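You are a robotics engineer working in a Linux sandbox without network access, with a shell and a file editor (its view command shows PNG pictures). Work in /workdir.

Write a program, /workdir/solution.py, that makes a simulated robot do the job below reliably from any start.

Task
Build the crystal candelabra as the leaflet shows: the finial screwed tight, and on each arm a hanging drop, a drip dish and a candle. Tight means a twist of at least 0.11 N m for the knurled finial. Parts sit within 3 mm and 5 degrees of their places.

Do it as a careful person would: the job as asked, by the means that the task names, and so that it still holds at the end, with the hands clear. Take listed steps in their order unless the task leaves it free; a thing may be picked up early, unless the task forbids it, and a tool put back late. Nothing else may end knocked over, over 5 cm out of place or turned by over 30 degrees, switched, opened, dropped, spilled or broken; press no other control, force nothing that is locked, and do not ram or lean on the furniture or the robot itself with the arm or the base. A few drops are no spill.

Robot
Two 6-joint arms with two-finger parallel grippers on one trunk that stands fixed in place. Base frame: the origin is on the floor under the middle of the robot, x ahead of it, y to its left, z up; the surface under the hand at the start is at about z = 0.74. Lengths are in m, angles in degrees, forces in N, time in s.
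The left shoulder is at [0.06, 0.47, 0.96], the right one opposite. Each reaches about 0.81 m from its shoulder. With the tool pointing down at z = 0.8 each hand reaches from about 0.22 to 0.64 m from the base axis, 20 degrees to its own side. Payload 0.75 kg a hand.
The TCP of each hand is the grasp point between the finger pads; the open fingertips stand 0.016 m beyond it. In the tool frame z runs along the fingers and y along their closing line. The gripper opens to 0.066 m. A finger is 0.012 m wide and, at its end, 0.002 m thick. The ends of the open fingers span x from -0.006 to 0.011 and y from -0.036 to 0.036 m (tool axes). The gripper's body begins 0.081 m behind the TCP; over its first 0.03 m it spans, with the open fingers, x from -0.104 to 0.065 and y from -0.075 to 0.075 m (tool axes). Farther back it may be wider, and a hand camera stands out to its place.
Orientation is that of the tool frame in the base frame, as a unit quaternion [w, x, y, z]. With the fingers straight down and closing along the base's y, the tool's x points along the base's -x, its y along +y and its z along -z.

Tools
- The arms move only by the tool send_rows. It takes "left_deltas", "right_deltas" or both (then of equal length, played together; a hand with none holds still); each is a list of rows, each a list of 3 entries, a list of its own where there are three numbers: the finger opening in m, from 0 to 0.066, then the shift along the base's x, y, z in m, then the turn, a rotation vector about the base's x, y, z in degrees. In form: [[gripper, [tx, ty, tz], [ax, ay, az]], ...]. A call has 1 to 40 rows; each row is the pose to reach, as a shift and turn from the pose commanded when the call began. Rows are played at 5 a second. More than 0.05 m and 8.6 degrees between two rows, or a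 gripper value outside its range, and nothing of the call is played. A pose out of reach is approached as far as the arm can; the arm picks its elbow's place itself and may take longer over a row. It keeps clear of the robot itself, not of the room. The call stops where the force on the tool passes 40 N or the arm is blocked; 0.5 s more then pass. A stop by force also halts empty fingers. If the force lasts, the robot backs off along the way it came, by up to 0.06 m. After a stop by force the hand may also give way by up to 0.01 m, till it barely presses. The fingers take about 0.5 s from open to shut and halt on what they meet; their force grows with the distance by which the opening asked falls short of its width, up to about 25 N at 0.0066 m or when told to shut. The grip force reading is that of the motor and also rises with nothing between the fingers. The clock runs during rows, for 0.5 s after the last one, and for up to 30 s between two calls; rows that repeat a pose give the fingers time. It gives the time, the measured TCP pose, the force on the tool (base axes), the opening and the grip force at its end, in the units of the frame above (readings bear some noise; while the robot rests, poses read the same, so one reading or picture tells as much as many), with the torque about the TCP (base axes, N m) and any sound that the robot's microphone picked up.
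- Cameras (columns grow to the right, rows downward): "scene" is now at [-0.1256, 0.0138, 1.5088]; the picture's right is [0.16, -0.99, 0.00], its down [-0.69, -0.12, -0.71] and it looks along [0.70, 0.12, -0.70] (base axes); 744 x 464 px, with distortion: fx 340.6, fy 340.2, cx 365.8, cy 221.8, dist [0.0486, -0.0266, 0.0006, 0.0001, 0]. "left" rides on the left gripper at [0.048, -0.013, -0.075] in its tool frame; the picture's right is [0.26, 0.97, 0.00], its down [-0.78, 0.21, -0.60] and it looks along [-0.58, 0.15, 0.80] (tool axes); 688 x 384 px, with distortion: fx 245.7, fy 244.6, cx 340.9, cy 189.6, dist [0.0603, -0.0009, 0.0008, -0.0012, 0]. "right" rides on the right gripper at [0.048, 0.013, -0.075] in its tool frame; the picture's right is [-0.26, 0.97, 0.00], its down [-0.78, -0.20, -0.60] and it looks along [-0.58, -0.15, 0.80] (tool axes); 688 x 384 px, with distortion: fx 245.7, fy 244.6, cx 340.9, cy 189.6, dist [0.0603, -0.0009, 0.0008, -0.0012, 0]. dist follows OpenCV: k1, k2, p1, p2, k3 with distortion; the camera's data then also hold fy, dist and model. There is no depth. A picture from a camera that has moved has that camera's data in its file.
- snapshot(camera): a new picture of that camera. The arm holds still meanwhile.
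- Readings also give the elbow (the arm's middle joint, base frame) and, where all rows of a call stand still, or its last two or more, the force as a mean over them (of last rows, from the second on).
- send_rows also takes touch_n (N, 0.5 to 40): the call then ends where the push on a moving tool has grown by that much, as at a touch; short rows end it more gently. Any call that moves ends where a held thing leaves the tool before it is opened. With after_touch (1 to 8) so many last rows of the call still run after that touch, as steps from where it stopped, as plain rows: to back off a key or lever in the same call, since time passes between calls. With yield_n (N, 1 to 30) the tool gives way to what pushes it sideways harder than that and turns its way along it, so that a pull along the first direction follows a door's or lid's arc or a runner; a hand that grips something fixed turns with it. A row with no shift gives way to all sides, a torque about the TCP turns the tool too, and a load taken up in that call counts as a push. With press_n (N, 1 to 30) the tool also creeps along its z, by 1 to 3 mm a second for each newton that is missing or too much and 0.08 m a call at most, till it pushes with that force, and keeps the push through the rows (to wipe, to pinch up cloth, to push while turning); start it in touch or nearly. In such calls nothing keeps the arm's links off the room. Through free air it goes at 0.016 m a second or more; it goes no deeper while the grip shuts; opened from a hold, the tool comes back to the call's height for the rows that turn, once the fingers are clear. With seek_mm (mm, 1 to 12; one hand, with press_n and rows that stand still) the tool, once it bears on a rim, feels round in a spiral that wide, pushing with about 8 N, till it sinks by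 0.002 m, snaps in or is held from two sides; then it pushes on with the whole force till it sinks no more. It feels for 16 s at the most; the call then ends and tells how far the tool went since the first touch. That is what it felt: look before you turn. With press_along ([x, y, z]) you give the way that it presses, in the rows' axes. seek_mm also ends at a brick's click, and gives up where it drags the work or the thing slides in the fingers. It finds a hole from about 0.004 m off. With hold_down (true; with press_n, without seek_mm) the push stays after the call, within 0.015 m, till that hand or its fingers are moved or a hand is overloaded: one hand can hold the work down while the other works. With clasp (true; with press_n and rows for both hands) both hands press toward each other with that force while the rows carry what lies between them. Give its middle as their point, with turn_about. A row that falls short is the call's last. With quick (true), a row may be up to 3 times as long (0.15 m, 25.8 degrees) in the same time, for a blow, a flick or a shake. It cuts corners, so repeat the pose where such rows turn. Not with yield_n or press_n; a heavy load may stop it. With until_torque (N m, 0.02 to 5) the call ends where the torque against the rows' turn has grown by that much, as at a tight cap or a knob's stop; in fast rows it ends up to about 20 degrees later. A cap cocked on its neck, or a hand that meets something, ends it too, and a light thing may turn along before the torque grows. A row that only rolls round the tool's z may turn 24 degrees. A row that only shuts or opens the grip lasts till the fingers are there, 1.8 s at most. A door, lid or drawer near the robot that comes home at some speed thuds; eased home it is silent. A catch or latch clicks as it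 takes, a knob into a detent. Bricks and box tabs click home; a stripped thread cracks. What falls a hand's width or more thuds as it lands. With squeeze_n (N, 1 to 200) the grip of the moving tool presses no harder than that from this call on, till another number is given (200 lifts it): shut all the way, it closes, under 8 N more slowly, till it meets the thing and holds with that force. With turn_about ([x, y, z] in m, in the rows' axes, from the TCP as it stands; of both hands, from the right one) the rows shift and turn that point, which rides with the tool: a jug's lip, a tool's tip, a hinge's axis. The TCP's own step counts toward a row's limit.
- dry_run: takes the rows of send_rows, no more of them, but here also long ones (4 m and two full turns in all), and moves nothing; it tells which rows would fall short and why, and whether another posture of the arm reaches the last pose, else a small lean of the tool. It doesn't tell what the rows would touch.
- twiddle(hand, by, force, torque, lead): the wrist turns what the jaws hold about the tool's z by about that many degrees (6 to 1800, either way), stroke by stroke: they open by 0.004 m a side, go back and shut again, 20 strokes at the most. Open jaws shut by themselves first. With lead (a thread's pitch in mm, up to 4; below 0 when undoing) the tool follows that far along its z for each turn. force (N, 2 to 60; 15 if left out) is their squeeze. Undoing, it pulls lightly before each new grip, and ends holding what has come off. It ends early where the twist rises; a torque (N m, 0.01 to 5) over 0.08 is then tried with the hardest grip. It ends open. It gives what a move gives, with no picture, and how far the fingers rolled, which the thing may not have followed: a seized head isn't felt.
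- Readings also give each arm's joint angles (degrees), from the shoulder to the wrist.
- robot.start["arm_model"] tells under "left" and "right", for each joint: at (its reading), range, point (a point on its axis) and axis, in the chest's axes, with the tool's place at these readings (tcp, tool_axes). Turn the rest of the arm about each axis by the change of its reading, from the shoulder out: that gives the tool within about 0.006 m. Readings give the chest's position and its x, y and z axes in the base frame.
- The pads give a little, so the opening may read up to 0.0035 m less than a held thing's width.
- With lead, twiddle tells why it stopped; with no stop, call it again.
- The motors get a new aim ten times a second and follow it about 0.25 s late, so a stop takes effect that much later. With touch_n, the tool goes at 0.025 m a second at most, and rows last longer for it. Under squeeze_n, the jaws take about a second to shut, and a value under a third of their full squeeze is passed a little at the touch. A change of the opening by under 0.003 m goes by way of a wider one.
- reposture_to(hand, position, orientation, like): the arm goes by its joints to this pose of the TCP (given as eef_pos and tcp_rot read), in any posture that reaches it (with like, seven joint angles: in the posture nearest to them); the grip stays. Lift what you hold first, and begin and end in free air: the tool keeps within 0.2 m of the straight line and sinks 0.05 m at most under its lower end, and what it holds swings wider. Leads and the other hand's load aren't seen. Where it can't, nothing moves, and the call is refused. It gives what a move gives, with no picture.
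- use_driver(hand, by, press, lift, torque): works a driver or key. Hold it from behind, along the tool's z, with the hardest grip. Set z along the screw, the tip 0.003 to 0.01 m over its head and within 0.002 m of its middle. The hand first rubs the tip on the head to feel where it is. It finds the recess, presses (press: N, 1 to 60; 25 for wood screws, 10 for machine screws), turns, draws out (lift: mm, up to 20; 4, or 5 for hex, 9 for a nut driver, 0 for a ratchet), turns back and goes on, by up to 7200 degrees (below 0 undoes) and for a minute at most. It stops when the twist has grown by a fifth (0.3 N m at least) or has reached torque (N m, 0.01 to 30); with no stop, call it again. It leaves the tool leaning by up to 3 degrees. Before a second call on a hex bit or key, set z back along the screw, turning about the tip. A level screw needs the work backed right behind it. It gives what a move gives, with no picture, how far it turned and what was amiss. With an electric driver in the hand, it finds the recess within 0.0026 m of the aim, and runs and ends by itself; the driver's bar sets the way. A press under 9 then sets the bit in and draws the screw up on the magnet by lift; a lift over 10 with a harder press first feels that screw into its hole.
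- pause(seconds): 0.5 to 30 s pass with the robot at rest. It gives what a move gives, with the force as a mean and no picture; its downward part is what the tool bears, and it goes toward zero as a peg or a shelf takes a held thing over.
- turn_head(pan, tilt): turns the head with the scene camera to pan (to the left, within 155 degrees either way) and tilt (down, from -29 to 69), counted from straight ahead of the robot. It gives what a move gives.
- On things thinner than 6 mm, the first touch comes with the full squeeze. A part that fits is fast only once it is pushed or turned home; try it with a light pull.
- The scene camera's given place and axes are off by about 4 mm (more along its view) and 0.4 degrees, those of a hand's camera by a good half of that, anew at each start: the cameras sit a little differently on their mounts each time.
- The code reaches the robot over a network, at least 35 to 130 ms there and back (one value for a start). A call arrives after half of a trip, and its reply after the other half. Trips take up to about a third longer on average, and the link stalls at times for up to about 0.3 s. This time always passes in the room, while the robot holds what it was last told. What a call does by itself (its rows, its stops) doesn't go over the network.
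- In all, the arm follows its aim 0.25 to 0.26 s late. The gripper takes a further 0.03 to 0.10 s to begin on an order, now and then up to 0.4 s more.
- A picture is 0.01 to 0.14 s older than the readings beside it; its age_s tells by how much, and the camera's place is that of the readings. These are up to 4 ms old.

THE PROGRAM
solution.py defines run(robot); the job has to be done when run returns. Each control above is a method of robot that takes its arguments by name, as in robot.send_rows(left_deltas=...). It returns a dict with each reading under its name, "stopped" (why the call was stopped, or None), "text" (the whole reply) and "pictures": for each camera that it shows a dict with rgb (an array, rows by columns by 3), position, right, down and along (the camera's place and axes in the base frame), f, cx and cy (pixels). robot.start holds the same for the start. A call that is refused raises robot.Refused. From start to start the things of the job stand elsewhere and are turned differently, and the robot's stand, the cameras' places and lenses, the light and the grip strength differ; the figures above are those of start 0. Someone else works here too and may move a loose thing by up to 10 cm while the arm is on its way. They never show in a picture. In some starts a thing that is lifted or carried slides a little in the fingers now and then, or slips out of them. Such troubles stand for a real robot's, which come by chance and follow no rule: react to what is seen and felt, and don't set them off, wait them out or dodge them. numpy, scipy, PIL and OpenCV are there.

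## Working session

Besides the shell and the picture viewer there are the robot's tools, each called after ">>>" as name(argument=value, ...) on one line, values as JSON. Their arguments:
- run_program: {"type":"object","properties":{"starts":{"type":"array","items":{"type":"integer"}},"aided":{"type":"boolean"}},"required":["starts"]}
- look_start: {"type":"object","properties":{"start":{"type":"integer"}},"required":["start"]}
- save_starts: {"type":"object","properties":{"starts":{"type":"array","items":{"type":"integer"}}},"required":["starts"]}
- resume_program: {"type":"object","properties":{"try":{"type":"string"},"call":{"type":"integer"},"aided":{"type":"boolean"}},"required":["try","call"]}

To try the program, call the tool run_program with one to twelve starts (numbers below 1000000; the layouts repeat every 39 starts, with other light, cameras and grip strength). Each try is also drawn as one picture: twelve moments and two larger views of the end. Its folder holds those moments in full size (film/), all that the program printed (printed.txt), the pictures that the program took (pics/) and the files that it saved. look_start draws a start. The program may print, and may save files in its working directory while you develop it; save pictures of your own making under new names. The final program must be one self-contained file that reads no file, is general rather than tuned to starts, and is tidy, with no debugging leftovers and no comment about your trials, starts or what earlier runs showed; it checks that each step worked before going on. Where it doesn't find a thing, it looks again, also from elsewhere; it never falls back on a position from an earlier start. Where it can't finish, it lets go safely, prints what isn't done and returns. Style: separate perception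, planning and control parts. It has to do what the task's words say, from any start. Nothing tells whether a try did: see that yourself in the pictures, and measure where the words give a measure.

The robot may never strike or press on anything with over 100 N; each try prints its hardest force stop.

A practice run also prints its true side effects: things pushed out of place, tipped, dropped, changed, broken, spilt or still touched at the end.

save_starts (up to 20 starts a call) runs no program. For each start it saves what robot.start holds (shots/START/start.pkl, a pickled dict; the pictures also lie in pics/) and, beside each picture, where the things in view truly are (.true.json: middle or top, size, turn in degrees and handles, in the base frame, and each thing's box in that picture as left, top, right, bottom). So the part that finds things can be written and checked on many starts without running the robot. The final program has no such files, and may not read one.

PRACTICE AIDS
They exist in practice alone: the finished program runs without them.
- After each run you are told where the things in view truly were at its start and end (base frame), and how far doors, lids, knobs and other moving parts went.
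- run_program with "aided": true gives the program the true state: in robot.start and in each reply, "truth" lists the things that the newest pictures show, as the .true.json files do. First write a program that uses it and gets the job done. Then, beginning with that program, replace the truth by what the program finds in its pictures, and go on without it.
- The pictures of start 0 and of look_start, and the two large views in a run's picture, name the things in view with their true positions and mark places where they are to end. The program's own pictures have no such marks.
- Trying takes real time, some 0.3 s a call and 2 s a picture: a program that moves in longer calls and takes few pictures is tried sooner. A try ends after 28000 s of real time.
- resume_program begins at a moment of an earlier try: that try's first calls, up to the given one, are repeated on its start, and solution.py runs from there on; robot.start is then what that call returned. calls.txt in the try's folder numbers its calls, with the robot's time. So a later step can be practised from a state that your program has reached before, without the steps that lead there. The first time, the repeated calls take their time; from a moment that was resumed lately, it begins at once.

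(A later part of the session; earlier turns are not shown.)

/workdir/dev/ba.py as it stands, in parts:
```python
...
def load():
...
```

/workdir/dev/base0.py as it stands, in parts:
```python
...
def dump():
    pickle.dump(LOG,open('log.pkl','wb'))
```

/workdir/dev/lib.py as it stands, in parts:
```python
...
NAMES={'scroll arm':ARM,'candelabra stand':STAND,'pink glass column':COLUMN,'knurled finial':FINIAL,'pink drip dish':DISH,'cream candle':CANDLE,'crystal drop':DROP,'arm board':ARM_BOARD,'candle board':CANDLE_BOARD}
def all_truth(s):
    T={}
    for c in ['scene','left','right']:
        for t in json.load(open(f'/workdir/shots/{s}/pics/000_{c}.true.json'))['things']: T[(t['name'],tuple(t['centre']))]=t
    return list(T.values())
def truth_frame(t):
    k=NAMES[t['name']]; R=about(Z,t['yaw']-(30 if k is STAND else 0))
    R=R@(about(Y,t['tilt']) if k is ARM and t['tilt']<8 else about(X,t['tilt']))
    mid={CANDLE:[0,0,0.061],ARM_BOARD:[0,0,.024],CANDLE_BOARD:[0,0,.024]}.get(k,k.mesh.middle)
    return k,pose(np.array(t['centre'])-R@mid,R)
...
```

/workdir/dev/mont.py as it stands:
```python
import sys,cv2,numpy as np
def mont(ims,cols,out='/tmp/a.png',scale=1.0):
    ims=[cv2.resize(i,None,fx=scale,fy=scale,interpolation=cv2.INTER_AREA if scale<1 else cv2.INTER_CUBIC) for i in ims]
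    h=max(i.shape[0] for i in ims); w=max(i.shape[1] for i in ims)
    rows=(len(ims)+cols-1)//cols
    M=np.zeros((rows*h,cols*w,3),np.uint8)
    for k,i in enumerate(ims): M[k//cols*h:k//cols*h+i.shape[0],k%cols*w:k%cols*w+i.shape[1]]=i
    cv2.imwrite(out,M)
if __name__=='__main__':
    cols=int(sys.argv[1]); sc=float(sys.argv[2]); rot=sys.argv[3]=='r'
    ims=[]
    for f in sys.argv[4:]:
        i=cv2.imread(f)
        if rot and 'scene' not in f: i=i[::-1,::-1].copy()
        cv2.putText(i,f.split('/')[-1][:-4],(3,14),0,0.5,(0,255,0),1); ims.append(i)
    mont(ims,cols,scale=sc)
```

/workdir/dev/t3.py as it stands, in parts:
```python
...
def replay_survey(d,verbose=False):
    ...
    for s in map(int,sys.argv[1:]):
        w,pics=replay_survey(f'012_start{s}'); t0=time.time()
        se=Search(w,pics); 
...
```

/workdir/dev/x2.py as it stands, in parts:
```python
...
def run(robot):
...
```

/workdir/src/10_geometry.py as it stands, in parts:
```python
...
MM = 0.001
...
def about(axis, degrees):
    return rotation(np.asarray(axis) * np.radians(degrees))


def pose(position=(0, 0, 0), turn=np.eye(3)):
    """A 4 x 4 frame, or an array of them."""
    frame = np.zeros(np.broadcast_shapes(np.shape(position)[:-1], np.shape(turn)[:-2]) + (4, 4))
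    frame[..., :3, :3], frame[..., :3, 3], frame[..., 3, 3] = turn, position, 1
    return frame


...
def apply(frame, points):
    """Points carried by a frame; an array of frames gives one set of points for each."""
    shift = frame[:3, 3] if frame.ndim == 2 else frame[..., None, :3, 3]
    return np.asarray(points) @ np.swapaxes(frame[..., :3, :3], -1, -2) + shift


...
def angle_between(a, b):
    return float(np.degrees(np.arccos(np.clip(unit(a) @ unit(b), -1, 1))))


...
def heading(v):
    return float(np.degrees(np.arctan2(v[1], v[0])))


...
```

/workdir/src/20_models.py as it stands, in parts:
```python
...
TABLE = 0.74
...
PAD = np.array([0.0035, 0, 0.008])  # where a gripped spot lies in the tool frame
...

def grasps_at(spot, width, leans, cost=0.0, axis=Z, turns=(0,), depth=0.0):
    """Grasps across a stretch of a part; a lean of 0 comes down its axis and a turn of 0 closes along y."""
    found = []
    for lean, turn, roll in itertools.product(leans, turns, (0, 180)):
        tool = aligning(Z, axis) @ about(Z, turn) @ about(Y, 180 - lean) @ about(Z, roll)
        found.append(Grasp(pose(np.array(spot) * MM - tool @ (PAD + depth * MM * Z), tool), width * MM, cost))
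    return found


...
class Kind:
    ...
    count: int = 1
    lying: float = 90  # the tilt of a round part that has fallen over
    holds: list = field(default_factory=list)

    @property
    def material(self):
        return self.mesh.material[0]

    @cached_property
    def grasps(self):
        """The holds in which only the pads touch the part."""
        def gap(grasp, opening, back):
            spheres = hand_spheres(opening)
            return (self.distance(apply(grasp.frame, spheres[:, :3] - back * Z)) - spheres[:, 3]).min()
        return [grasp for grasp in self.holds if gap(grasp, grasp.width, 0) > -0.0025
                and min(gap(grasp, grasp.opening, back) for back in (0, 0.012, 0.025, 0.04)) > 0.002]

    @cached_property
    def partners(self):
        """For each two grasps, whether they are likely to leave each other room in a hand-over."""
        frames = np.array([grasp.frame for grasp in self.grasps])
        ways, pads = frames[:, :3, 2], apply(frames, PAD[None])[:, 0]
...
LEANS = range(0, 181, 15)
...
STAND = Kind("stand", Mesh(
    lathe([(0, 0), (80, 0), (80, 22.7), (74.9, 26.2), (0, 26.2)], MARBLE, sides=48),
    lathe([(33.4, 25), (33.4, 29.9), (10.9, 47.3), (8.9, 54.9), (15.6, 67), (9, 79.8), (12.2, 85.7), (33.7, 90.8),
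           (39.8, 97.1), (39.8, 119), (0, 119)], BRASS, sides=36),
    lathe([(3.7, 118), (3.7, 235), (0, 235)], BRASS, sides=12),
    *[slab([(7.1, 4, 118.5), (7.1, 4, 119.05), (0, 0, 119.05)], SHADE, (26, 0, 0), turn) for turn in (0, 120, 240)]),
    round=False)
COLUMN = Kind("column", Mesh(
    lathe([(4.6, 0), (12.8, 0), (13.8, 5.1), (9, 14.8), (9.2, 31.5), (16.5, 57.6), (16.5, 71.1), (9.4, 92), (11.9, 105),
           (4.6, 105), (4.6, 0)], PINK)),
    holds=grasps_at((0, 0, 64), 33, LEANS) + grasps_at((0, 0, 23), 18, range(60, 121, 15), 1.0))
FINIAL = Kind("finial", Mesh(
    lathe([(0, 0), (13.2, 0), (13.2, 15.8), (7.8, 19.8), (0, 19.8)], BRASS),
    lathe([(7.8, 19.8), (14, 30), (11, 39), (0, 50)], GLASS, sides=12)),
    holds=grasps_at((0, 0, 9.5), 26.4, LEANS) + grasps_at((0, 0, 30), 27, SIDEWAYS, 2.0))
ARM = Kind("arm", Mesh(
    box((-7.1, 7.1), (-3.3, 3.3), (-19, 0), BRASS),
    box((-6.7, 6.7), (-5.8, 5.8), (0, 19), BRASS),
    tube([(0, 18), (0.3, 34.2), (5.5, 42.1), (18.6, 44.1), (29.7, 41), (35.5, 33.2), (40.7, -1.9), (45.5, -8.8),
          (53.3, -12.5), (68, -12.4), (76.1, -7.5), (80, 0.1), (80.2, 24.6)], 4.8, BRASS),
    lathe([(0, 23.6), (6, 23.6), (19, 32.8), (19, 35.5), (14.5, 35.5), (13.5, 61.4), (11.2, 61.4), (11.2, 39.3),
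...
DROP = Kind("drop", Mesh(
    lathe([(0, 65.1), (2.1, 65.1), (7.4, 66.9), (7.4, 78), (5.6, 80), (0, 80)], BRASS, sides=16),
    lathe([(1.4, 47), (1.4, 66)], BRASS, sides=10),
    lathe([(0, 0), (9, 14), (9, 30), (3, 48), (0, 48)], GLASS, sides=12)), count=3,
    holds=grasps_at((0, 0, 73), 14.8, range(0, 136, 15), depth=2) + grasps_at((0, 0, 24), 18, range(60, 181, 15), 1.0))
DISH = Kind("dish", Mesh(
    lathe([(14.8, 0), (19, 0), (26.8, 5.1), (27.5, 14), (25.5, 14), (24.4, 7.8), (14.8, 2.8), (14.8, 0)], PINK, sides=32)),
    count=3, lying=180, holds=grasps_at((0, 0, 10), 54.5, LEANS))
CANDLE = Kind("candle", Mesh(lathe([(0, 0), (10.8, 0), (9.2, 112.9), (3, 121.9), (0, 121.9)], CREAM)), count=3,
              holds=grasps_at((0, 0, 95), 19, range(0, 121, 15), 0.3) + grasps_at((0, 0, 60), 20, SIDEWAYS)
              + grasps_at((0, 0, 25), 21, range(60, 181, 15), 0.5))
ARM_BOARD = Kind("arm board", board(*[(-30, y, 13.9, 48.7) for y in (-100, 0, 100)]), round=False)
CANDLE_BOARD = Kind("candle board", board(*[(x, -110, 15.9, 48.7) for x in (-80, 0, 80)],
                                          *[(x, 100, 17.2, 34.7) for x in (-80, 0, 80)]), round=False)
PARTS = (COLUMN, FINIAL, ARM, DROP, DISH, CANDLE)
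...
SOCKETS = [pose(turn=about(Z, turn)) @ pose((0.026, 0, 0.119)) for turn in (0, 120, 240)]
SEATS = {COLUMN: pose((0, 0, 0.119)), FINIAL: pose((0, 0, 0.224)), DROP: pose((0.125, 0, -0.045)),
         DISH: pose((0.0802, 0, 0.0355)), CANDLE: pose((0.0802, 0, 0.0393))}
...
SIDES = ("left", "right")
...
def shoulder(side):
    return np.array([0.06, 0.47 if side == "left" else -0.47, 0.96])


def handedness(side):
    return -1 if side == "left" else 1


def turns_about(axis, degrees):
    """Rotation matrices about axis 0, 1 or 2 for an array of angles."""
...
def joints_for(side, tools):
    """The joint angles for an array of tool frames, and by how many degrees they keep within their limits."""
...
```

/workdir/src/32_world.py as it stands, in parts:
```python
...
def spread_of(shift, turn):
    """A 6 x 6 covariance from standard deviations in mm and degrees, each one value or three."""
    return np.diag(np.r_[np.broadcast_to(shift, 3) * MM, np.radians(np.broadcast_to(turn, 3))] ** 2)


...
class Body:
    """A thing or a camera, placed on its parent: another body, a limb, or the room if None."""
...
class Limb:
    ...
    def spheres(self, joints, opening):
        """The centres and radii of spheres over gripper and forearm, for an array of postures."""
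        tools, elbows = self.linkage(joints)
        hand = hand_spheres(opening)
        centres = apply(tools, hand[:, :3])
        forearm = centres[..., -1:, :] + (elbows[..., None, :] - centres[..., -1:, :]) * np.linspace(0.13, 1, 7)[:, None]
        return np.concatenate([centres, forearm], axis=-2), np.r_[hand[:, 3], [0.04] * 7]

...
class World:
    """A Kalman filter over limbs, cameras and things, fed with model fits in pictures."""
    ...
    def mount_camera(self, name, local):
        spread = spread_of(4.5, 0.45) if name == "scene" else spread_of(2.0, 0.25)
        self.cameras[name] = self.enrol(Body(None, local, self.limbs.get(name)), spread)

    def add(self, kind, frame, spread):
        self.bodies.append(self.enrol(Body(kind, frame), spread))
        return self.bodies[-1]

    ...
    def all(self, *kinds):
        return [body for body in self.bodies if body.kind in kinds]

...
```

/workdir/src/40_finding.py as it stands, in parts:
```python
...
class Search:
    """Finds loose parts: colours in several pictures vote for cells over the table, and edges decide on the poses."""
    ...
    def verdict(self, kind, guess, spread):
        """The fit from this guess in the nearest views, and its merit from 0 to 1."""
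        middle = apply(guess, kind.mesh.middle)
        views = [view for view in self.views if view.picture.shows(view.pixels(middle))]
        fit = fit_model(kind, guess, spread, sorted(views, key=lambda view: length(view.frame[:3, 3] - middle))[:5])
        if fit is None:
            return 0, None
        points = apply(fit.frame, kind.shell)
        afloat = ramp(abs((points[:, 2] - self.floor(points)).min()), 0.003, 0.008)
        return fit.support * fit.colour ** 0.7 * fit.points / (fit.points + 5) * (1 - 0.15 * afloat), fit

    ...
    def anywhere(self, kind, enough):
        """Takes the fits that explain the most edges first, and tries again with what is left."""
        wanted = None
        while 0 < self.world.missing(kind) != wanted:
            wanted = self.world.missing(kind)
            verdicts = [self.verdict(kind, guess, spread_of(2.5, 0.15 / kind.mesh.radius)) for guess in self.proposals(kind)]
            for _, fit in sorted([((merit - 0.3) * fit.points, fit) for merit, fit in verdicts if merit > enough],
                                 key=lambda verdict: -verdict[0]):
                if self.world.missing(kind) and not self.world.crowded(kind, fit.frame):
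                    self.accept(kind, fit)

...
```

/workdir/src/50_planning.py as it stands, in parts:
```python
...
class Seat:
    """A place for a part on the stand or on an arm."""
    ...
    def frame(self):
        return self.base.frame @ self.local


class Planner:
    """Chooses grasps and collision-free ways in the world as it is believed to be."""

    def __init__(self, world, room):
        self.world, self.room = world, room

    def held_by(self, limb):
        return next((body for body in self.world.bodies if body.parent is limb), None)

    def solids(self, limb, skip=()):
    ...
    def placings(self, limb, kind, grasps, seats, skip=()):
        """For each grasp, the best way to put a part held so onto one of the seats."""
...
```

View /tmp/a.png

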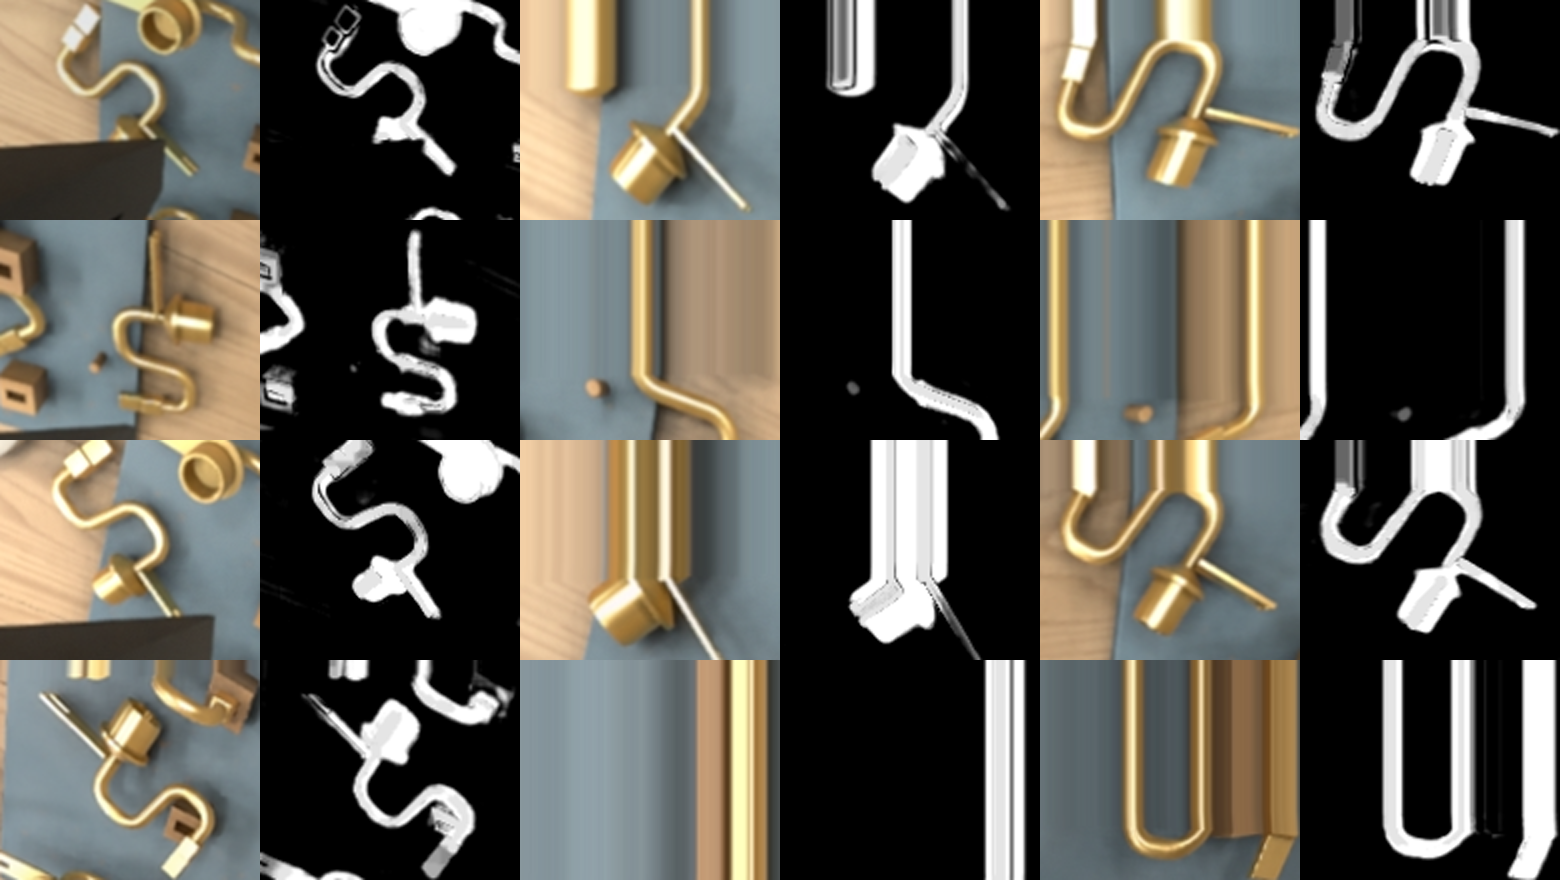

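```bash
cd /workdir && (python dev/t3.py 27 | grep -v -E "candle|drop|dish|column" > /tmp/o1 & python dev/t3.py 0 2 | grep -v -E "candle|drop|dish|column" > /tmp/o2; wait); cat /tmp/o1 /tmp/o2; python - <<'E'
import sys; sys.path.insert(0,'/workdir/dev')
from lib import *
for s in (27,0,2):
    print(s,[(t['name'][:8],t['centre'],t['tilt']) for t in all_truth(s) if t['name'] in('scroll arm','knurled finial')])
E
```

```text
   arm [0.32 0.36 0.81] 3 m0.63 s0.83 c0.87 n349
   arm [0.42 0.36 0.81] 2 m0.03 s0.12 c0.20 n532
   arm [0.52 0.36 0.81] 3 m0.70 s0.90 c0.90 n536
   arm [0.36 0.37 0.79] 145 m0.26 s0.43 c0.62 n302
   arm [0.37 0.36 0.79] 136 m0.29 s0.44 c0.63 n333
   arm [0.36 0.39 0.77] 37 m0.24 s0.40 c0.62 n329
   arm [0.36 0.39 0.77] 36 m0.22 s0.37 c0.61 n329
   arm [0.36 0.37 0.79] 123 m0.30 s0.45 c0.73 n296
   arm [0.37 0.36 0.79] 131 m0.28 s0.41 c0.66 n356
   arm [0.38 0.4  0.78] 152 m0.14 s0.27 c0.48 n359
   arm [0.37 0.37 0.78] 150 m0.17 s0.33 c0.48 n347
   arm [0.34 0.37 0.79] 70 m0.25 s0.38 c0.71 n249
   arm [0.36 0.37 0.79] 75 m0.24 s0.39 c0.67 n247
   finial [0.38 0.39 0.77] 102 m0.51 s0.56 c0.94 n108
   finial [0.39 0.36 0.77] 82 m0.48 s0.51 c0.99 n74
   finial [0.4  0.37 0.77] 91 m0.52 s0.55 c0.97 n112
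   finial [0.39 0.36 0.77] 99 m0.50 s0.53 c1.00 n96
   finial [0.38 0.36 0.77] 87 m0.53 s0.57 c0.97 n75
   finial [0.39 0.39 0.77] 94 m0.47 s0.52 c0.94 n108
   finial [0.38 0.38 0.77] 90 m0.56 s0.61 c0.96 n82
   finial [0.37 0.37 0.77] 91 m0.58 s0.62 c1.00 n68
   finial [0.38 0.37 0.78] 7 m0.45 s0.58 c0.81 n43
   finial [0.37 0.36 0.77] 86 m0.49 s0.56 c0.92 n64
27 15.0s arm88/-96 fin191/90 | yaw err 0.1
   arm [0.29 0.24 0.81] 3 m0.67 s0.85 c0.91 n303
   arm [0.4  0.25 0.81] 0 m0.06 s0.19 c0.25 n465
   arm [0.49 0.26 0.81] 1 m0.01 s0.09 c0.08 n527
   arm [0.4  0.42 0.76] 91 m0.76 s0.78 c0.97 n540
   arm [0.4  0.42 0.76] 92 m0.77 s0.79 c0.97 n542
   arm [0.36 0.28 0.8 ] 131 m0.32 s0.44 c0.70 n250
   arm [0.36 0.28 0.81] 74 m0.27 s0.45 c0.65 n240
   arm [0.36 0.28 0.8 ] 92 m0.30 s0.49 c0.66 n255
   arm [0.36 0.29 0.8 ] 118 m0.31 s0.46 c0.74 n243
   arm [0.36 0.28 0.8 ] 114 m0.32 s0.48 c0.71 n241
   arm [0.36 0.28 0.81] 83 m0.26 s0.45 c0.58 n271
   arm [0.36 0.28 0.8 ] 76 m0.28 s0.43 c0.69 n241
   arm [0.36 0.28 0.79] 120 m0.32 s0.49 c0.72 n244
   arm [0.36 0.28 0.81] 84 m0.31 s0.50 c0.66 n248
   arm [0.36 0.29 0.8 ] 126 m0.29 s0.45 c0.70 n241
   arm [0.36 0.28 0.8 ] 85 m0.30 s0.46 c0.69 n249
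   arm [0.36 0.28 0.8 ] 118 m0.32 s0.48 c0.73 n250
   arm [0.36 0.28 0.81] 130 m0.34 s0.44 c0.70 n260
   arm [0.36 0.28 0.81] 80 m0.25 s0.40 c0.66 n256
   arm [0.36 0.28 0.81] 106 m0.25 s0.42 c0.61 n250
   arm [0.35 0.27 0.81] 111 m0.28 s0.42 c0.66 n227
   arm [0.36 0.28 0.8 ] 111 m0.29 s0.46 c0.68 n228
   arm [0.36 0.26 0.8 ] 68 m0.17 s0.31 c0.55 n274
   finial [0.38 0.26 0.77] 89 m0.37 s0.40 c1.00 n60
   finial [0.39 0.29 0.77] 98 m0.52 s0.57 c0.94 n96
   finial [0.37 0.27 0.77] 91 m0.51 s0.59 c0.98 n41
   finial [0.38 0.29 0.77] 91 m0.46 s0.51 c0.96 n69
   finial [0.38 0.29 0.77] 93 m0.48 s0.54 c0.94 n84
   finial [0.37 0.29 0.77] 90 m0.50 s0.56 c1.00 n43
   finial [0.36 0.28 0.77] 89 m0.60 s0.67 c1.00 n42
   finial [0.39 0.29 0.77] 99 m0.54 s0.60 c0.93 n96
   finial [0.37 0.29 0.78] 13 m0.48 s0.59 c0.91 n34
   finial [0.36 0.28 0.77] 90 m0.50 s0.56 c1.00 n43
0 17.0s arm115/-79 fin234/89 | yaw err 0.6
   arm [0.3  0.43 0.81] 3 m0.70 s0.91 c0.89 n396
   arm [0.4  0.44 0.81] 3 m0.71 s0.91 c0.90 n573
   arm [0.5  0.45 0.81] 3 m0.67 s0.85 c0.90 n694
   finial [0.35 0.69 0.75] 87 m0.50 s0.63 c0.82 n68
   finial [0.34 0.7  0.75] 87 m0.64 s0.76 c0.88 n67
   finial [0.34 0.7  0.75] 86 m0.57 s0.70 c0.82 n67
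   finial [0.35 0.69 0.75] 88 m0.45 s0.58 c0.77 n66
   finial [0.36 0.7  0.75] 86 m0.49 s0.65 c0.73 n71
   finial [0.35 0.71 0.77] 3 m0.85 s0.97 c0.95 n59
   finial [0.36 0.72 0.75] 87 m0.54 s0.65 c0.81 n121
   finial [0.34 0.72 0.75] 87 m0.60 s0.70 c0.87 n89
   finial [0.35 0.73 0.75] 88 m0.60 s0.70 c0.84 n118
   finial [0.36 0.71 0.75] 95 m0.56 s0.66 c0.85 n117
2 8.8s fin20/88 | yaw err 0.1
27 [('scroll a', [0.317, 0.362, 0.804], 3), ('scroll a', [0.399, 0.378, 0.78], 99), ('scroll a', [0.517, 0.357, 0.804], 3), ('knurled ', [0.376, 0.574, 0.765], 0)]
0 [('scroll a', [0.3, 0.235, 0.804], 3), ('scroll a', [0.407, 0.421, 0.759], 92), ('scroll a', [0.401, 0.273, 0.77], 82), ('knurled ', [0.304, 0.501, 0.765], 0)]
2 [('scroll a', [0.293, 0.43, 0.804], 3), ('scroll a', [0.393, 0.439, 0.804], 3), ('scroll a', [0.492, 0.449, 0.804], 3), ('knurled ', [0.347, 0.713, 0.765], 0)]
```

```bash
cd /workdir && python dev/t3.py 0 >/dev/null
```

```text
(no output)
```

View /tmp/a.png

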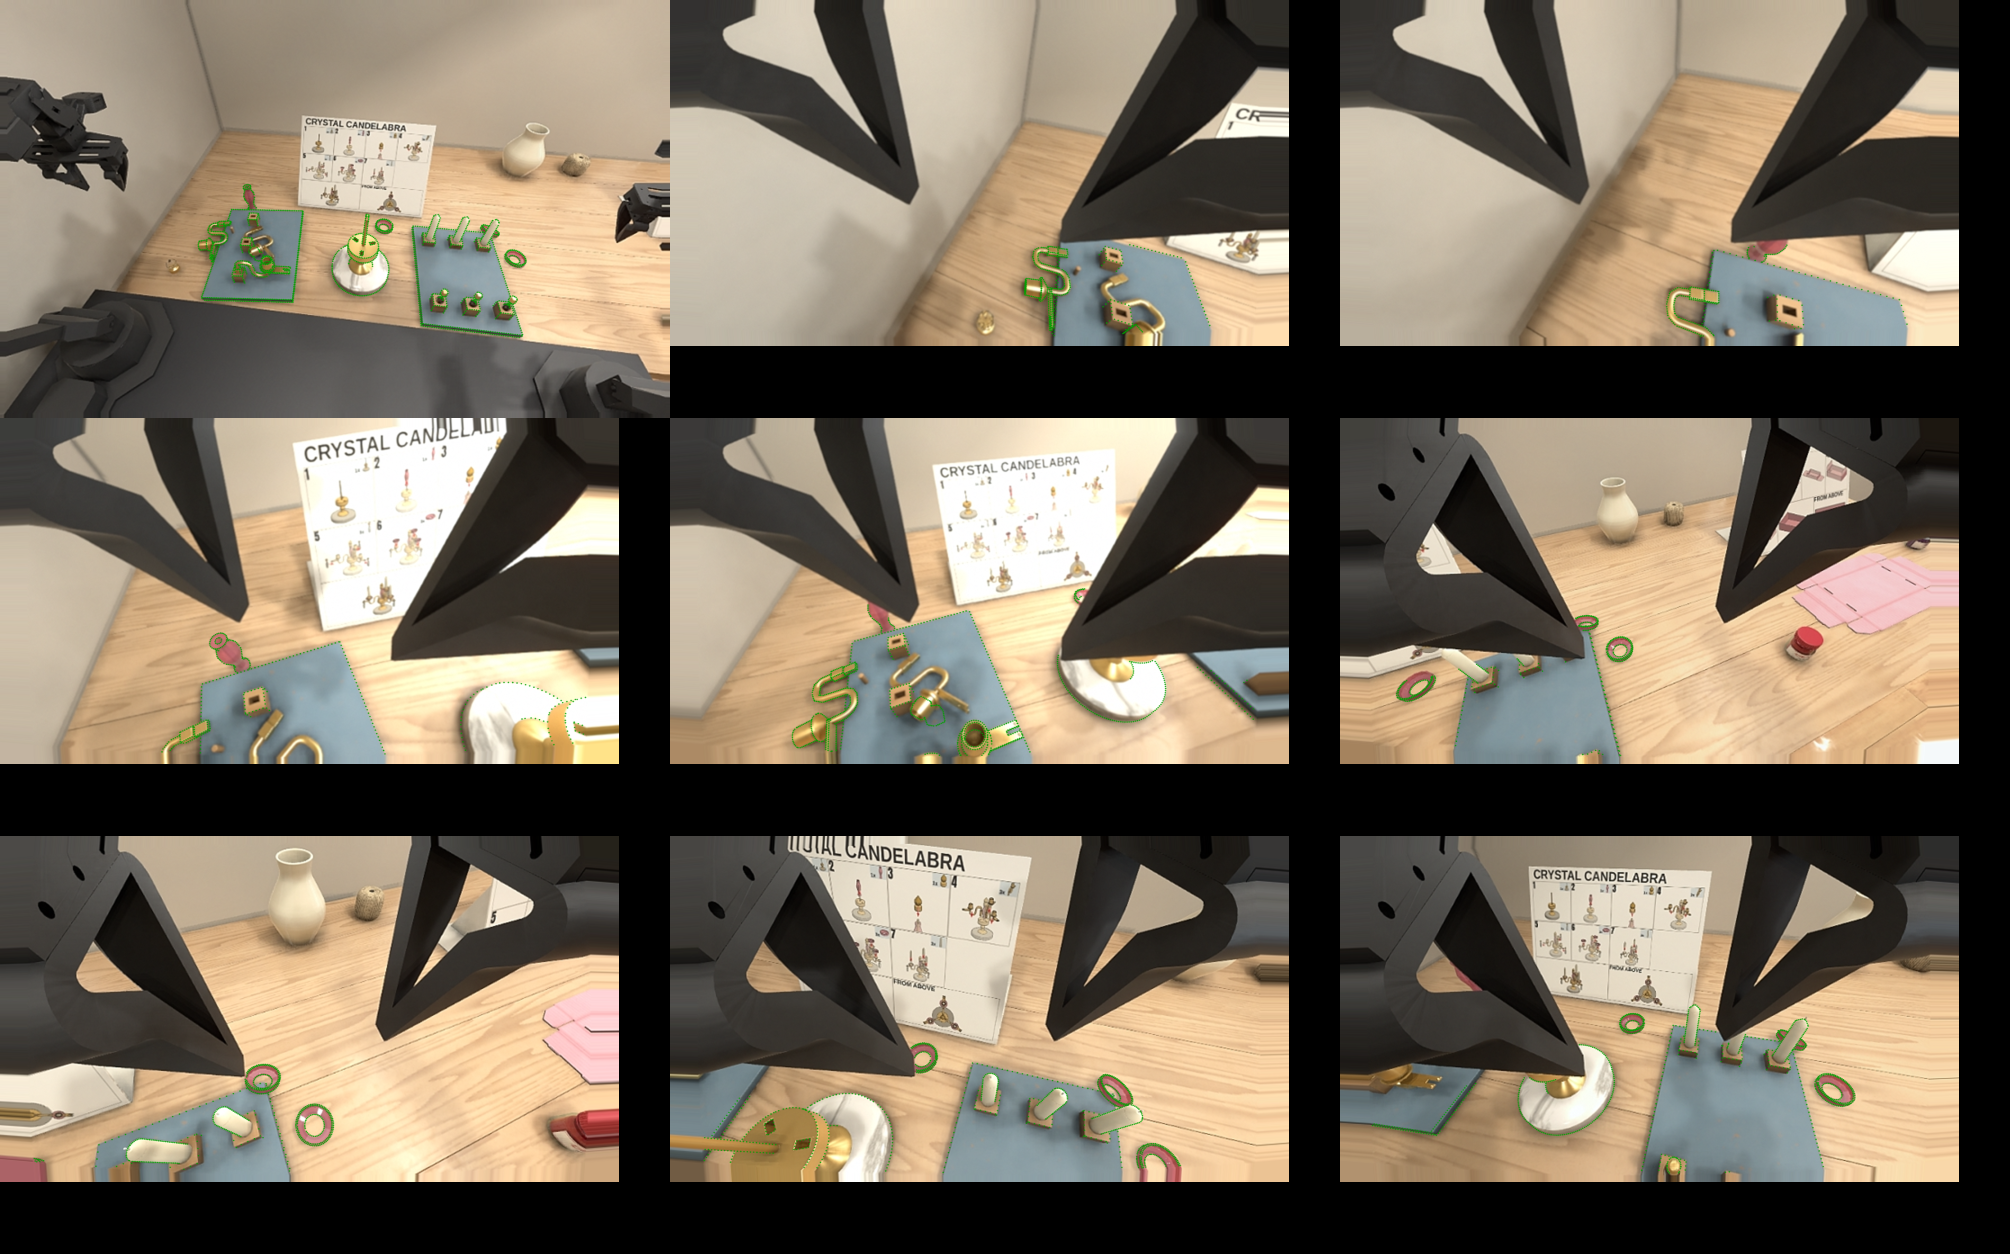

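```bash
cd /workdir && python - <<'E'
p='src/40_finding.py'; s=open(p).read()
s=s.replace("""        return fit.support * fit.colour ** 0.7 * fit.points / (fit.points + 5) * (1 - 0.15 * afloat), fit""",
"""        odd = afloat + kind.round * (fit.frame[2, 2] < -0.7)
        return fit.support * fit.colour ** 0.7 * fit.points / (fit.points + 5) * 0.85 ** odd, fit""")
s=s.replace("[((merit - 0.3) * fit.points, fit)","[((merit - 0.4) * fit.points ** 0.3, fit)")
open(p,'w').write(s)
p='src/20_models.py'; s=open(p).read()
s=s.replace('''    @cached_property
    def partners(self):''','''    @cached_property
    def costs(self):
        return np.array([grasp.cost for grasp in self.grasps])

    @cached_property
    def partners(self):''')
s=s.replace('''def grasps_at(spot, width, leans, cost=0.0, axis=Z, turns=(0,), depth=0.0):''','''def grasps_at(spot, width, leans, cost=0.0, axis=Z, turns=(0,), pad=PAD):''')
s=s.replace("np.array(spot) * MM - tool @ (PAD + depth * MM * Z)","np.array(spot) * MM - tool @ pad")
s=s.replace("range(0, 136, 15), depth=2)","range(0, 136, 15), pad=PAD + 0.002 * Z)")
s=s.replace("""    holds=grasps_at((0, 0, 9.5), 26.4, LEANS) + grasps_at""","""    holds=grasps_at((0, 0, 9.5), 26.4, [0], pad=0.007 * Z) + grasps_at((0, 0, 9.5), 26.4, LEANS[1:])
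    + grasps_at""")
s=s.replace("""for turn in (0, 120, 240)]),
    round=False)""","""for turn in (0, 120, 240)]),
    round=False, holds=grasps_at((0, 0, 55), 18, range(55, 81, 5), turns=range(0, 360, 15), pad=PAD - 0.004 * Z)
    + grasps_at((0, 0, 67), 31, range(55, 81, 5), turns=range(0, 360, 15), pad=PAD - 0.004 * Z))""")
open(p,'w').write(s)
p='src/50_planning.py'; s=open(p).read()
s=s.replace('''class Planner:
''','''class Room:
    """Free space: over the table, off the robot's mounts, and not far outside the area between robot and work."""
    CORNER, STEP, SHAPE = np.array([-0.3, -1.0]), 0.01, (130, 200)

    def __init__(self):
        self.area, self.inside = np.zeros(self.SHAPE, np.uint8), None

    def cover(self, points):
        points = np.r_[points, [shoulder(side) for side in SIDES]]
        cells = np.rint((points[:, :2] - self.CORNER) / self.STEP).astype(np.int32)
        cv2.fillConvexPoly(self.area, cv2.convexHull(cells[:, ::-1].copy()), 1)
        self.inside = self.STEP * (ndimage.distance_transform_edt(self.area) - ndimage.distance_transform_edt(1 - self.area))

    def distance(self, points):
        x, y, z = points.T
        cells = np.clip(np.rint((points[:, :2] - self.CORNER) / self.STEP).astype(int), 0, np.array(self.SHAPE) - 1)
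        zone = self.inside[cells[:, 0], cells[:, 1]] + np.minimum(0.04 + 0.5 * (z - TABLE), 0.12)
        platform = np.maximum(x - 0.18, z - 0.85)
        mounts = np.maximum(np.hypot(x - 0.06, np.abs(y) - 0.47) - 0.11, z - 1.0)
        return np.min([z - TABLE, zone, platform, mounts], axis=0)


class Planner:
''')
open(p,'w').write(s)
E
cat > dev/t4.py <<'E'
from lib import *
def truth_world(s):
    park=lambda side: joints_for(side,pose((0.26,-handedness(side)*0.48,1.1),about(Z,-handedness(side)*10)@about(Y,170)))[0]
    w=World({k:(park(k),0.066) for k in SIDES}); room=Room()
    for t in all_truth(s):
        if t['name'] in NAMES:
            k,F=truth_frame(t); w.add(k,F,spread_of(1,1)); room.cover(apply(F,k.mesh.vertices))
    for side in SIDES:
        room.cover(w.limbs[side].spheres(w.limbs[side].joints,0.066)[0])
        w.mount_camera(side,pose((0.048,0.013*handedness(side),-0.075),np.array([[-0.26*handedness(side),0.97,0],[-0.78,-0.2*handedness(side),-0.6],[-0.58,-0.15*handedness(side),0.8]]).T))
    S=w.all(STAND)[0]; room.cover(S.frame[:3,3]+0.2*turns_about(2,np.arange(0,360,20))@X)
    return w,room
if __name__=='__main__':
    t0=time.time()
    for k in (STAND,)+PARTS:
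        print(k.name,len(k.holds),len(k.grasps),sorted({(round(g.width*1e3),round(angle_between(g.frame[:3,2],-Z))) for g in k.grasps})[:40],'%.1fs'%(time.time()-t0))
    for s in range(39):
        w,room=truth_world(s); o=[]
        for t in all_truth(s):
            if t['name'] not in NAMES:
                c=np.array(t['centre']); sz=np.array(t['size']); P=c+(np.array(list(itertools.product([-.5,0,.5],repeat=3)))*sz)@about(Z,t['yaw']).T
                P[:,2]=np.maximum(P[:,2],TABLE+0.0001)
                cells=np.clip(np.rint((P[:,:2]-room.CORNER)/room.STEP).astype(int),0,np.array(room.SHAPE)-1)
                d=(room.inside[cells[:,0],cells[:,1]]+np.minimum(0.04+0.5*(P[:,2]-TABLE),0.12)).max()
                if d>0.0: o.append('%s %.2f h%.2f'%(t['name'][:14],d,sz[2]))
        print(s,o)
E
python dev/t4.py
```

```text
stand 576 225 [(18, 60), (18, 65), (18, 70), (18, 75), (18, 80), (31, 65), (31, 70), (31, 75), (31, 80)] 0.2s
column 36 36 [(18, 60), (18, 75), (18, 90), (18, 105), (18, 120), (33, 0), (33, 15), (33, 30), (33, 45), (33, 60), (33, 75), (33, 90), (33, 105), (33, 120), (33, 135), (33, 150), (33, 165), (33, 180)] 0.2s
finial 44 44 [(26, 0), (26, 15), (26, 30), (26, 45), (26, 60), (26, 75), (26, 90), (26, 105), (26, 120), (26, 135), (26, 150), (26, 165), (26, 180), (27, 30), (27, 45), (27, 60), (27, 75), (27, 90), (27, 105), (27, 120), (27, 135), (27, 150)] 0.3s
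arm 560 276 [(10, 6), (10, 9), (10, 21), (10, 24), (10, 39), (10, 54), (10, 60), (10, 69), (10, 75), (10, 84), (10, 90), (10, 99), (10, 105), (10, 114), (10, 120), (10, 126), (10, 129), (10, 134), (10, 144), (12, 0), (12, 15), (12, 30), (12, 45), (12, 60), (12, 75), (12, 90), (12, 105), (12, 120), (12, 135), (28, 0), (28, 15), (28, 30), (28, 45), (28, 60), (28, 75), (28, 90), (28, 105), (28, 120), (28, 135)] 0.5s
drop 38 38 [(15, 0), (15, 15), (15, 30), (15, 45), (15, 60), (15, 75), (15, 90), (15, 105), (15, 120), (15, 135), (18, 60), (18, 75), (18, 90), (18, 105), (18, 120), (18, 135), (18, 150), (18, 165), (18, 180)] 0.5s
dish 26 26 [(54, 0), (54, 15), (54, 30), (54, 45), (54, 60), (54, 75), (54, 90), (54, 105), (54, 120), (54, 135), (54, 150), (54, 165), (54, 180)] 0.6s
candle 54 54 [(19, 0), (19, 15), (19, 30), (19, 45), (19, 60), (19, 75), (19, 90), (19, 105), (19, 120), (20, 30), (20, 45), (20, 60), (20, 75), (20, 90), (20, 105), (20, 120), (20, 135), (20, 150), (21, 60), (21, 75), (21, 90), (21, 105), (21, 120), (21, 135), (21, 150), (21, 165), (21, 180)] 0.6s
0 []
1 []
2 []
3 []
4 []
5 []
6 []
7 []
8 []
9 []
10 []
11 []
12 []
13 []
14 []
15 []
16 []
17 []
18 []
19 []
20 []
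21 []
22 []
23 []
24 []
25 []
26 []
27 []
28 []
29 []
30 []
31 []
32 []
33 []
34 []
35 []
36 []
37 []
38 []
```

```bash
cd /workdir && python - <<'E'
import sys; sys.path.insert(0,'/workdir/dev')
from lib import *
from collections import Counter
c=Counter()
for s in range(39):
    T=all_truth(s)
    for t in T:
        if t['name'] not in NAMES: c[t['name']]+=1
print(c)
print([sum(t['name'] in NAMES for t in all_truth(s)) for s in range(39)])
print(all_truth(0)[0])
for s in range(39):
    T={t['name']:t for t in all_truth(s)}
    f=lambda n:(*T[n]['centre'][:2],T[n]['yaw']) if n in T else None
    print(s,f('candelabra stand'),f('arm board'),f('candle board'))
E
```

```text
Counter({'chutney': 2})
[16, 16, 16, 16, 16, 16, 16, 16, 16, 16, 16, 16, 16, 16, 16, 16, 15, 16, 16, 16, 16, 16, 15, 16, 16, 16, 16, 16, 16, 16, 16, 16, 16, 16, 16, 16, 16, 16, 16]
{'name': 'candelabra stand', 'centre': [0.368, -0.024, 0.858], 'size': [0.16, 0.16, 0.235], 'yaw': 82.0, 'tilt': 0, 'foot_top_z': [0.74, 0.975], 'box': [549, -25, 730, 101]}
0 (0.368, -0.024, 82.0) None (0.385, -0.305, -90.0)
1 (0.493, 0.16, 178.0) None (0.422, -0.24, -92.0)
2 (0.366, 0.2, -113.0) None (0.396, -0.086, -88.0)
3 (0.451, 0.193, -11.0) None (0.424, -0.178, -94.0)
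4 (0.486, 0.093, 103.0) None (0.411, -0.263, -90.0)
5 (0.387, 0.091, 87.0) None (0.424, -0.247, -94.0)
6 (0.502, 0.117, -9.0) None (0.474, -0.171, -93.0)
7 (0.385, 0.06, -92.0) None (0.457, -0.156, -90.0)
8 (0.494, -0.009, -72.0) None (0.477, -0.292, -94.0)
9 (0.507, 0.104, -102.0) (0.437, 0.367, -90.0) None
10 (0.39, 0.085, -169.0) None (0.435, -0.255, -90.0)
11 (0.49, 0.038, -75.0) None (0.435, -0.305, -90.0)
12 (0.414, 0.074, 62.0) None (0.443, -0.246, -92.0)
13 (0.395, 0.046, 119.0) None (0.435, -0.305, -90.0)
14 (0.433, 0.096, 69.0) None (0.485, -0.205, -90.0)
15 (0.384, 0.122, -11.0) None (0.445, -0.246, -90.0)
16 (0.579, 0.151, 171.0) None None
17 (0.483, 0.116, 118.0) None (0.428, -0.218, -91.0)
18 (0.414, -0.077, -5.0) None (0.5, -0.324, -84.0)
19 (0.356, -0.03, 17.0) None (0.386, -0.293, -90.0)
20 (0.46, -0.031, -89.0) None (0.435, -0.255, -90.0)
21 (0.394, 0.028, 66.0) None (0.436, -0.245, -88.0)
22 (0.37, 0.198, 164.0) None None
23 (0.401, 0.051, 76.0) (0.454, 0.326, -92.0) None
24 (0.487, 0.024, 74.0) None (0.435, -0.255, -90.0)
25 (0.448, 0.062, -8.0) None (0.399, -0.278, -91.0)
26 (0.46, 0.022, 71.0) None (0.42, -0.301, -92.0)
27 (0.522, 0.157, 94.0) None (0.414, -0.18, -90.0)
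28 (0.394, 0.106, -12.0) None (0.444, -0.253, -90.0)
29 (0.488, 0.023, 139.0) None (0.45, -0.252, -90.0)
30 (0.46, 0.066, 68.0) None (0.416, -0.249, -89.0)
31 (0.393, 0.22, -7.0) None (0.392, -0.134, -89.0)
32 (0.457, 0.13, 179.0) None (0.487, -0.189, -96.0)
33 (0.427, 0.04, -94.0) None (0.419, -0.248, -88.0)
34 (0.385, 0.062, -113.0) None (0.435, -0.305, -90.0)
35 (0.493, 0.072, -59.0) None (0.429, -0.203, -88.0)
36 (0.431, 0.063, 51.0) None (0.414, -0.264, -87.0)
37 (0.346, 0.052, -93.0) None (0.389, -0.226, -92.0)
38 (0.388, -0.033, 177.0) None (0.435, -0.255, -90.0)
```

```bash
cd /workdir && cat > dev/t5.py <<'E'
from t3 import *
import os
def surveyed(s):
    f=f'/tmp/w{s}.pkl'
    if not os.path.exists(f):
        w,pics=replay_survey(f'012_start{s}'); Search(w,pics).run()
        pickle.dump([(b.kind.name,b.frame) for b in w.bodies],open(f,'wb'))
    from t4 import truth_world
    w,room=truth_world(s); K={k.name:k for k in NAMES.values()}
    for n,F in pickle.load(open(f,'rb')):
        if 'board' in n and not w.all(K[n]): w.add(K[n],F,spread_of(1,1)); room.cover(apply(F,K[n].mesh.vertices))
    return w,room
def outlook(P,F):
    w=P.world; S=Body(STAND,F); fixed=[(b.kind,b.frame) for b in w.all(ARM_BOARD,CANDLE_BOARD,CANDLE)]+[(STAND,F),(COLUMN,F@SEATS[COLUMN])]
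    out=[]
    def one(kind,seat,grasps):
        P.solids=lambda limb,skip=():fixed
        return [min(c.cost for c in P.placings(l,kind,grasps,[seat])) for l in w.limbs.values()]
    out.append(one(FINIAL,Seat(FINIAL,S,SEATS[FINIAL]),FINIAL.grasps[:2])); fixed.append((FINIAL,F@SEATS[FINIAL]))
    for o in SOCKETS: out.append(one(ARM,Seat(ARM,S,o),ARM.grasps))
    fixed+=[(ARM,F@o) for o in SOCKETS]
    for k in (DROP,DISH):
        for o in SOCKETS: out.append(one(k,Seat(k,S,o@SEATS[k]),k.grasps))
    return np.array(out)
if __name__=='__main__':
  for s in map(int,sys.argv[1:]):
    w,room=surveyed(s); P=Planner(w,room); F=w.all(STAND)[0].frame
    A,C=w.all(ARM_BOARD)[0].frame,w.all(CANDLE_BOARD)[0].frame
    print(s,F[:2,3],'boards',A[:2,3],round(heading(A[:3,1])),C[:2,3])
    for x in (F[0,3],0.42,0.38,0.35):
        G=F.copy(); G[0,3]=x; t0=time.time(); o=outlook(P,G)
        print('  %.2f'%x,' '.join('%4.1f/%4.1f'%tuple(r) for r in o),'%.1fs'%(time.time()-t0))
E
(python dev/t5.py 0 4 6 9 > /tmp/o1 & python dev/t5.py 17 20 27 33 > /tmp/o2; wait); cat /tmp/o1 /tmp/o2
```

```text
0 [ 0.37 -0.02] boards [0.39 0.29] 6 [ 0.39 -0.3 ]
  0.37  inf/ inf  0.7/ 1.7  0.7/ 0.7  2.7/ 0.7  0.7/ inf  0.7/ 0.7  inf/ 0.7  0.2/ inf  0.2/ 0.2  inf/ 0.2 0.9s
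  0.42  inf/ inf  0.7/ inf  0.7/ 0.7  inf/ 0.7  0.9/ inf  0.7/ 0.7  inf/ 0.7  0.2/ inf  0.2/ 0.2  inf/ 0.2 0.4s
  0.38  inf/ inf  0.7/ 2.1  0.7/ 0.7  3.0/ 0.7  0.7/ inf  0.7/ 0.7  inf/ 0.7  0.2/ inf  0.2/ 0.2  inf/ 0.2 0.5s
  0.35  inf/ 0.8  0.7/ 1.5  0.7/ 0.7  2.4/ 0.7  0.7/ inf  0.7/ 0.7  inf/ 0.7  0.2/ inf  0.2/ 0.2  inf/ 0.2 0.5s
4 [0.49 0.09] boards [0.42 0.37] -2 [ 0.41 -0.26]
  0.49  inf/ inf  0.7/ inf  0.7/ 0.7  2.7/ 0.9  0.7/ inf  0.7/ 0.8  inf/ 2.7  0.2/ inf  0.2/ 0.2  inf/ 0.4 0.3s
  0.42  0.4/ inf  0.7/ inf  0.7/ 0.7  1.4/ 0.7  0.7/ inf  0.7/ 0.8  inf/ 2.1  0.2/ inf  0.2/ 0.2  inf/ 0.2 0.5s
  0.38  0.3/ inf  0.7/ inf  0.7/ 0.7  1.0/ 0.7  0.7/ inf  0.7/ 0.7  2.8/ 1.2  0.2/ inf  0.2/ 0.2  0.8/ 0.2 0.5s
  0.35  0.2/ inf  0.7/ inf  0.7/ 0.7  1.0/ 0.7  0.7/ inf  0.7/ 0.7  2.6/ 0.8  0.2/ inf  0.2/ 0.2  0.7/ 0.2 0.4s
6 [0.5  0.12] boards [0.46 0.44] 1 [ 0.47 -0.17]
  0.50  inf/ inf  inf/ 2.0  0.7/ inf  0.7/ 0.7  inf/ inf  0.7/ inf  0.7/ 0.8  inf/ 1.3  0.2/ inf  0.2/ 0.2 0.5s
  0.42  0.3/ inf  1.0/ 0.9  0.7/ inf  0.7/ 0.7  3.2/ 2.6  0.7/ inf  0.7/ 0.8  0.6/ 0.4  0.2/ inf  0.2/ 0.2 0.7s
  0.38  0.2/ inf  0.9/ 0.7  0.7/ inf  0.7/ 0.7  2.6/ 2.2  0.7/ inf  0.7/ 0.7  0.5/ 0.3  0.2/ inf  0.2/ 0.2 0.4s
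  0.35  0.2/ inf  0.8/ 0.7  0.7/ inf  0.7/ 0.7  1.8/ 1.8  0.7/ inf  0.7/ 0.7  0.3/ 0.2  0.2/ inf  0.2/ 0.2 0.4s
9 [0.51 0.1 ] boards [0.44 0.37] 0 [ 0.43 -0.25]
  0.51  inf/ inf  0.7/ 0.7  1.5/ inf  0.7/ inf  1.1/ 0.8  inf/ inf  0.7/ inf  0.2/ 0.2  2.5/ inf  0.2/ inf 0.5s
  0.42  0.3/ inf  0.7/ 0.7  0.7/ 1.1  0.7/ 3.0  0.7/ 0.8  2.7/ inf  0.7/ inf  0.2/ 0.2  0.9/ 1.3  0.2/ 4.8 0.4s
  0.38  0.2/ inf  0.7/ 0.7  0.7/ 0.9  0.7/ 2.1  0.7/ 0.8  2.2/ 3.2  0.7/ inf  0.2/ 0.2  0.5/ 0.8  0.2/ 3.7 0.5s
  0.35  0.2/ inf  0.7/ 0.7  0.7/ 0.9  0.7/ 1.8  0.7/ 0.8  1.1/ 2.7  0.7/ inf  0.2/ 0.2  0.3/ 0.5  0.2/ 3.1 0.5s
17 [0.48 0.12] boards [0.43 0.47] 8 [ 0.43 -0.22]
  0.48  inf/ inf  0.7/ inf  0.7/ 0.7  1.9/ 1.8  0.7/ inf  0.7/ 0.8  inf/ inf  0.2/ inf  0.2/ 0.2  inf/ 1.4 0.7s
  0.42  0.3/ inf  0.7/ inf  0.7/ 0.7  1.3/ 1.0  0.7/ inf  0.7/ 0.7  3.0/ 2.8  0.2/ inf  0.2/ 0.2  1.1/ 0.5 0.5s
  0.38  0.2/ inf  0.7/ inf  0.7/ 0.7  0.8/ 0.8  0.7/ inf  0.7/ 0.7  2.6/ 2.6  0.2/ inf  0.2/ 0.2  0.7/ 0.3 0.6s
  0.35  0.2/ inf  0.7/ inf  0.7/ 0.7  0.7/ 0.7  0.7/ inf  0.7/ 0.7  1.5/ 1.6  0.2/ inf  0.2/ 0.2  0.3/ 0.3 0.5s
20 [ 0.46 -0.03] boards [0.44 0.34] 4 [ 0.43 -0.26]
  0.46  inf/ inf  0.9/ 0.7  1.5/ 1.0  0.7/ 0.7  2.8/ 0.8  inf/ inf  0.8/ 2.0  1.0/ 0.2  2.2/ 1.1  0.2/ 0.2 0.4s
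  0.42  inf/ inf  0.8/ 0.7  1.0/ 0.8  0.7/ 0.7  3.4/ 0.8  inf/ inf  0.8/ 2.6  0.7/ 0.2  1.0/ 1.0  0.2/ 0.2 0.5s
  0.38  inf/ inf  0.8/ 0.7  0.8/ 0.7  0.7/ 0.7  3.1/ 0.8  2.5/ 2.8  0.8/ 2.5  0.5/ 0.2  0.6/ 0.4  0.2/ 0.2 0.5s
  0.35  inf/ 0.5  0.7/ 0.7  0.7/ 0.7  0.7/ 0.7  3.0/ 0.8  2.1/ 2.6  0.8/ 1.8  0.4/ 0.2  0.4/ 0.3  0.2/ 0.2 0.5s
27 [0.52 0.16] boards [0.42 0.4 ] -2 [ 0.41 -0.18]
  0.52  inf/ inf  0.7/ inf  0.7/ 1.0  1.4/ 1.9  0.7/ inf  0.7/ 1.4  inf/ 3.4  0.2/ inf  0.2/ 0.5  2.4/ 1.7 0.5s
  0.42  0.2/ inf  0.7/ inf  0.7/ 0.8  0.8/ 0.9  0.7/ inf  0.7/ 0.9  2.7/ 1.4  0.2/ inf  0.2/ 0.3  0.7/ 0.4 0.4s
  0.38  0.2/ inf  0.7/ inf  0.7/ 0.7  0.8/ 0.8  0.7/ inf  0.7/ 0.8  1.2/ 1.0  0.2/ inf  0.2/ 0.2  0.2/ 0.3 0.7s
  0.35  0.2/ inf  0.7/ inf  0.7/ 0.7  0.7/ 0.7  0.7/ inf  0.7/ 0.8  1.1/ 0.8  0.2/ inf  0.2/ 0.2  0.2/ 0.2 0.7s
33 [0.43 0.04] boards [0.43 0.37] -5 [ 0.42 -0.25]
  0.43  inf/ inf  0.7/ 0.7  0.8/ 1.0  0.7/ 0.9  2.5/ 0.8  3.7/ inf  0.8/ 3.9  0.2/ 0.2  0.9/ 1.1  0.2/ 1.0 0.7s
  0.42  inf/ inf  0.7/ 0.7  0.8/ 1.0  0.7/ 0.9  2.5/ 0.8  3.3/ inf  0.8/ inf  0.2/ 0.2  0.9/ 1.1  0.2/ 1.0 0.5s
  0.38  1.1/ inf  0.7/ 0.7  0.7/ 0.8  0.7/ 0.8  1.5/ 0.8  2.1/ 3.4  0.8/ inf  0.2/ 0.2  0.4/ 0.6  0.2/ 0.9 0.5s
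  0.35  0.3/ inf  0.7/ 0.7  0.7/ 0.7  0.7/ 0.8  1.2/ 0.8  2.0/ 2.7  0.8/ inf  0.2/ 0.2  0.3/ 0.4  0.2/ 0.7 0.6s
```

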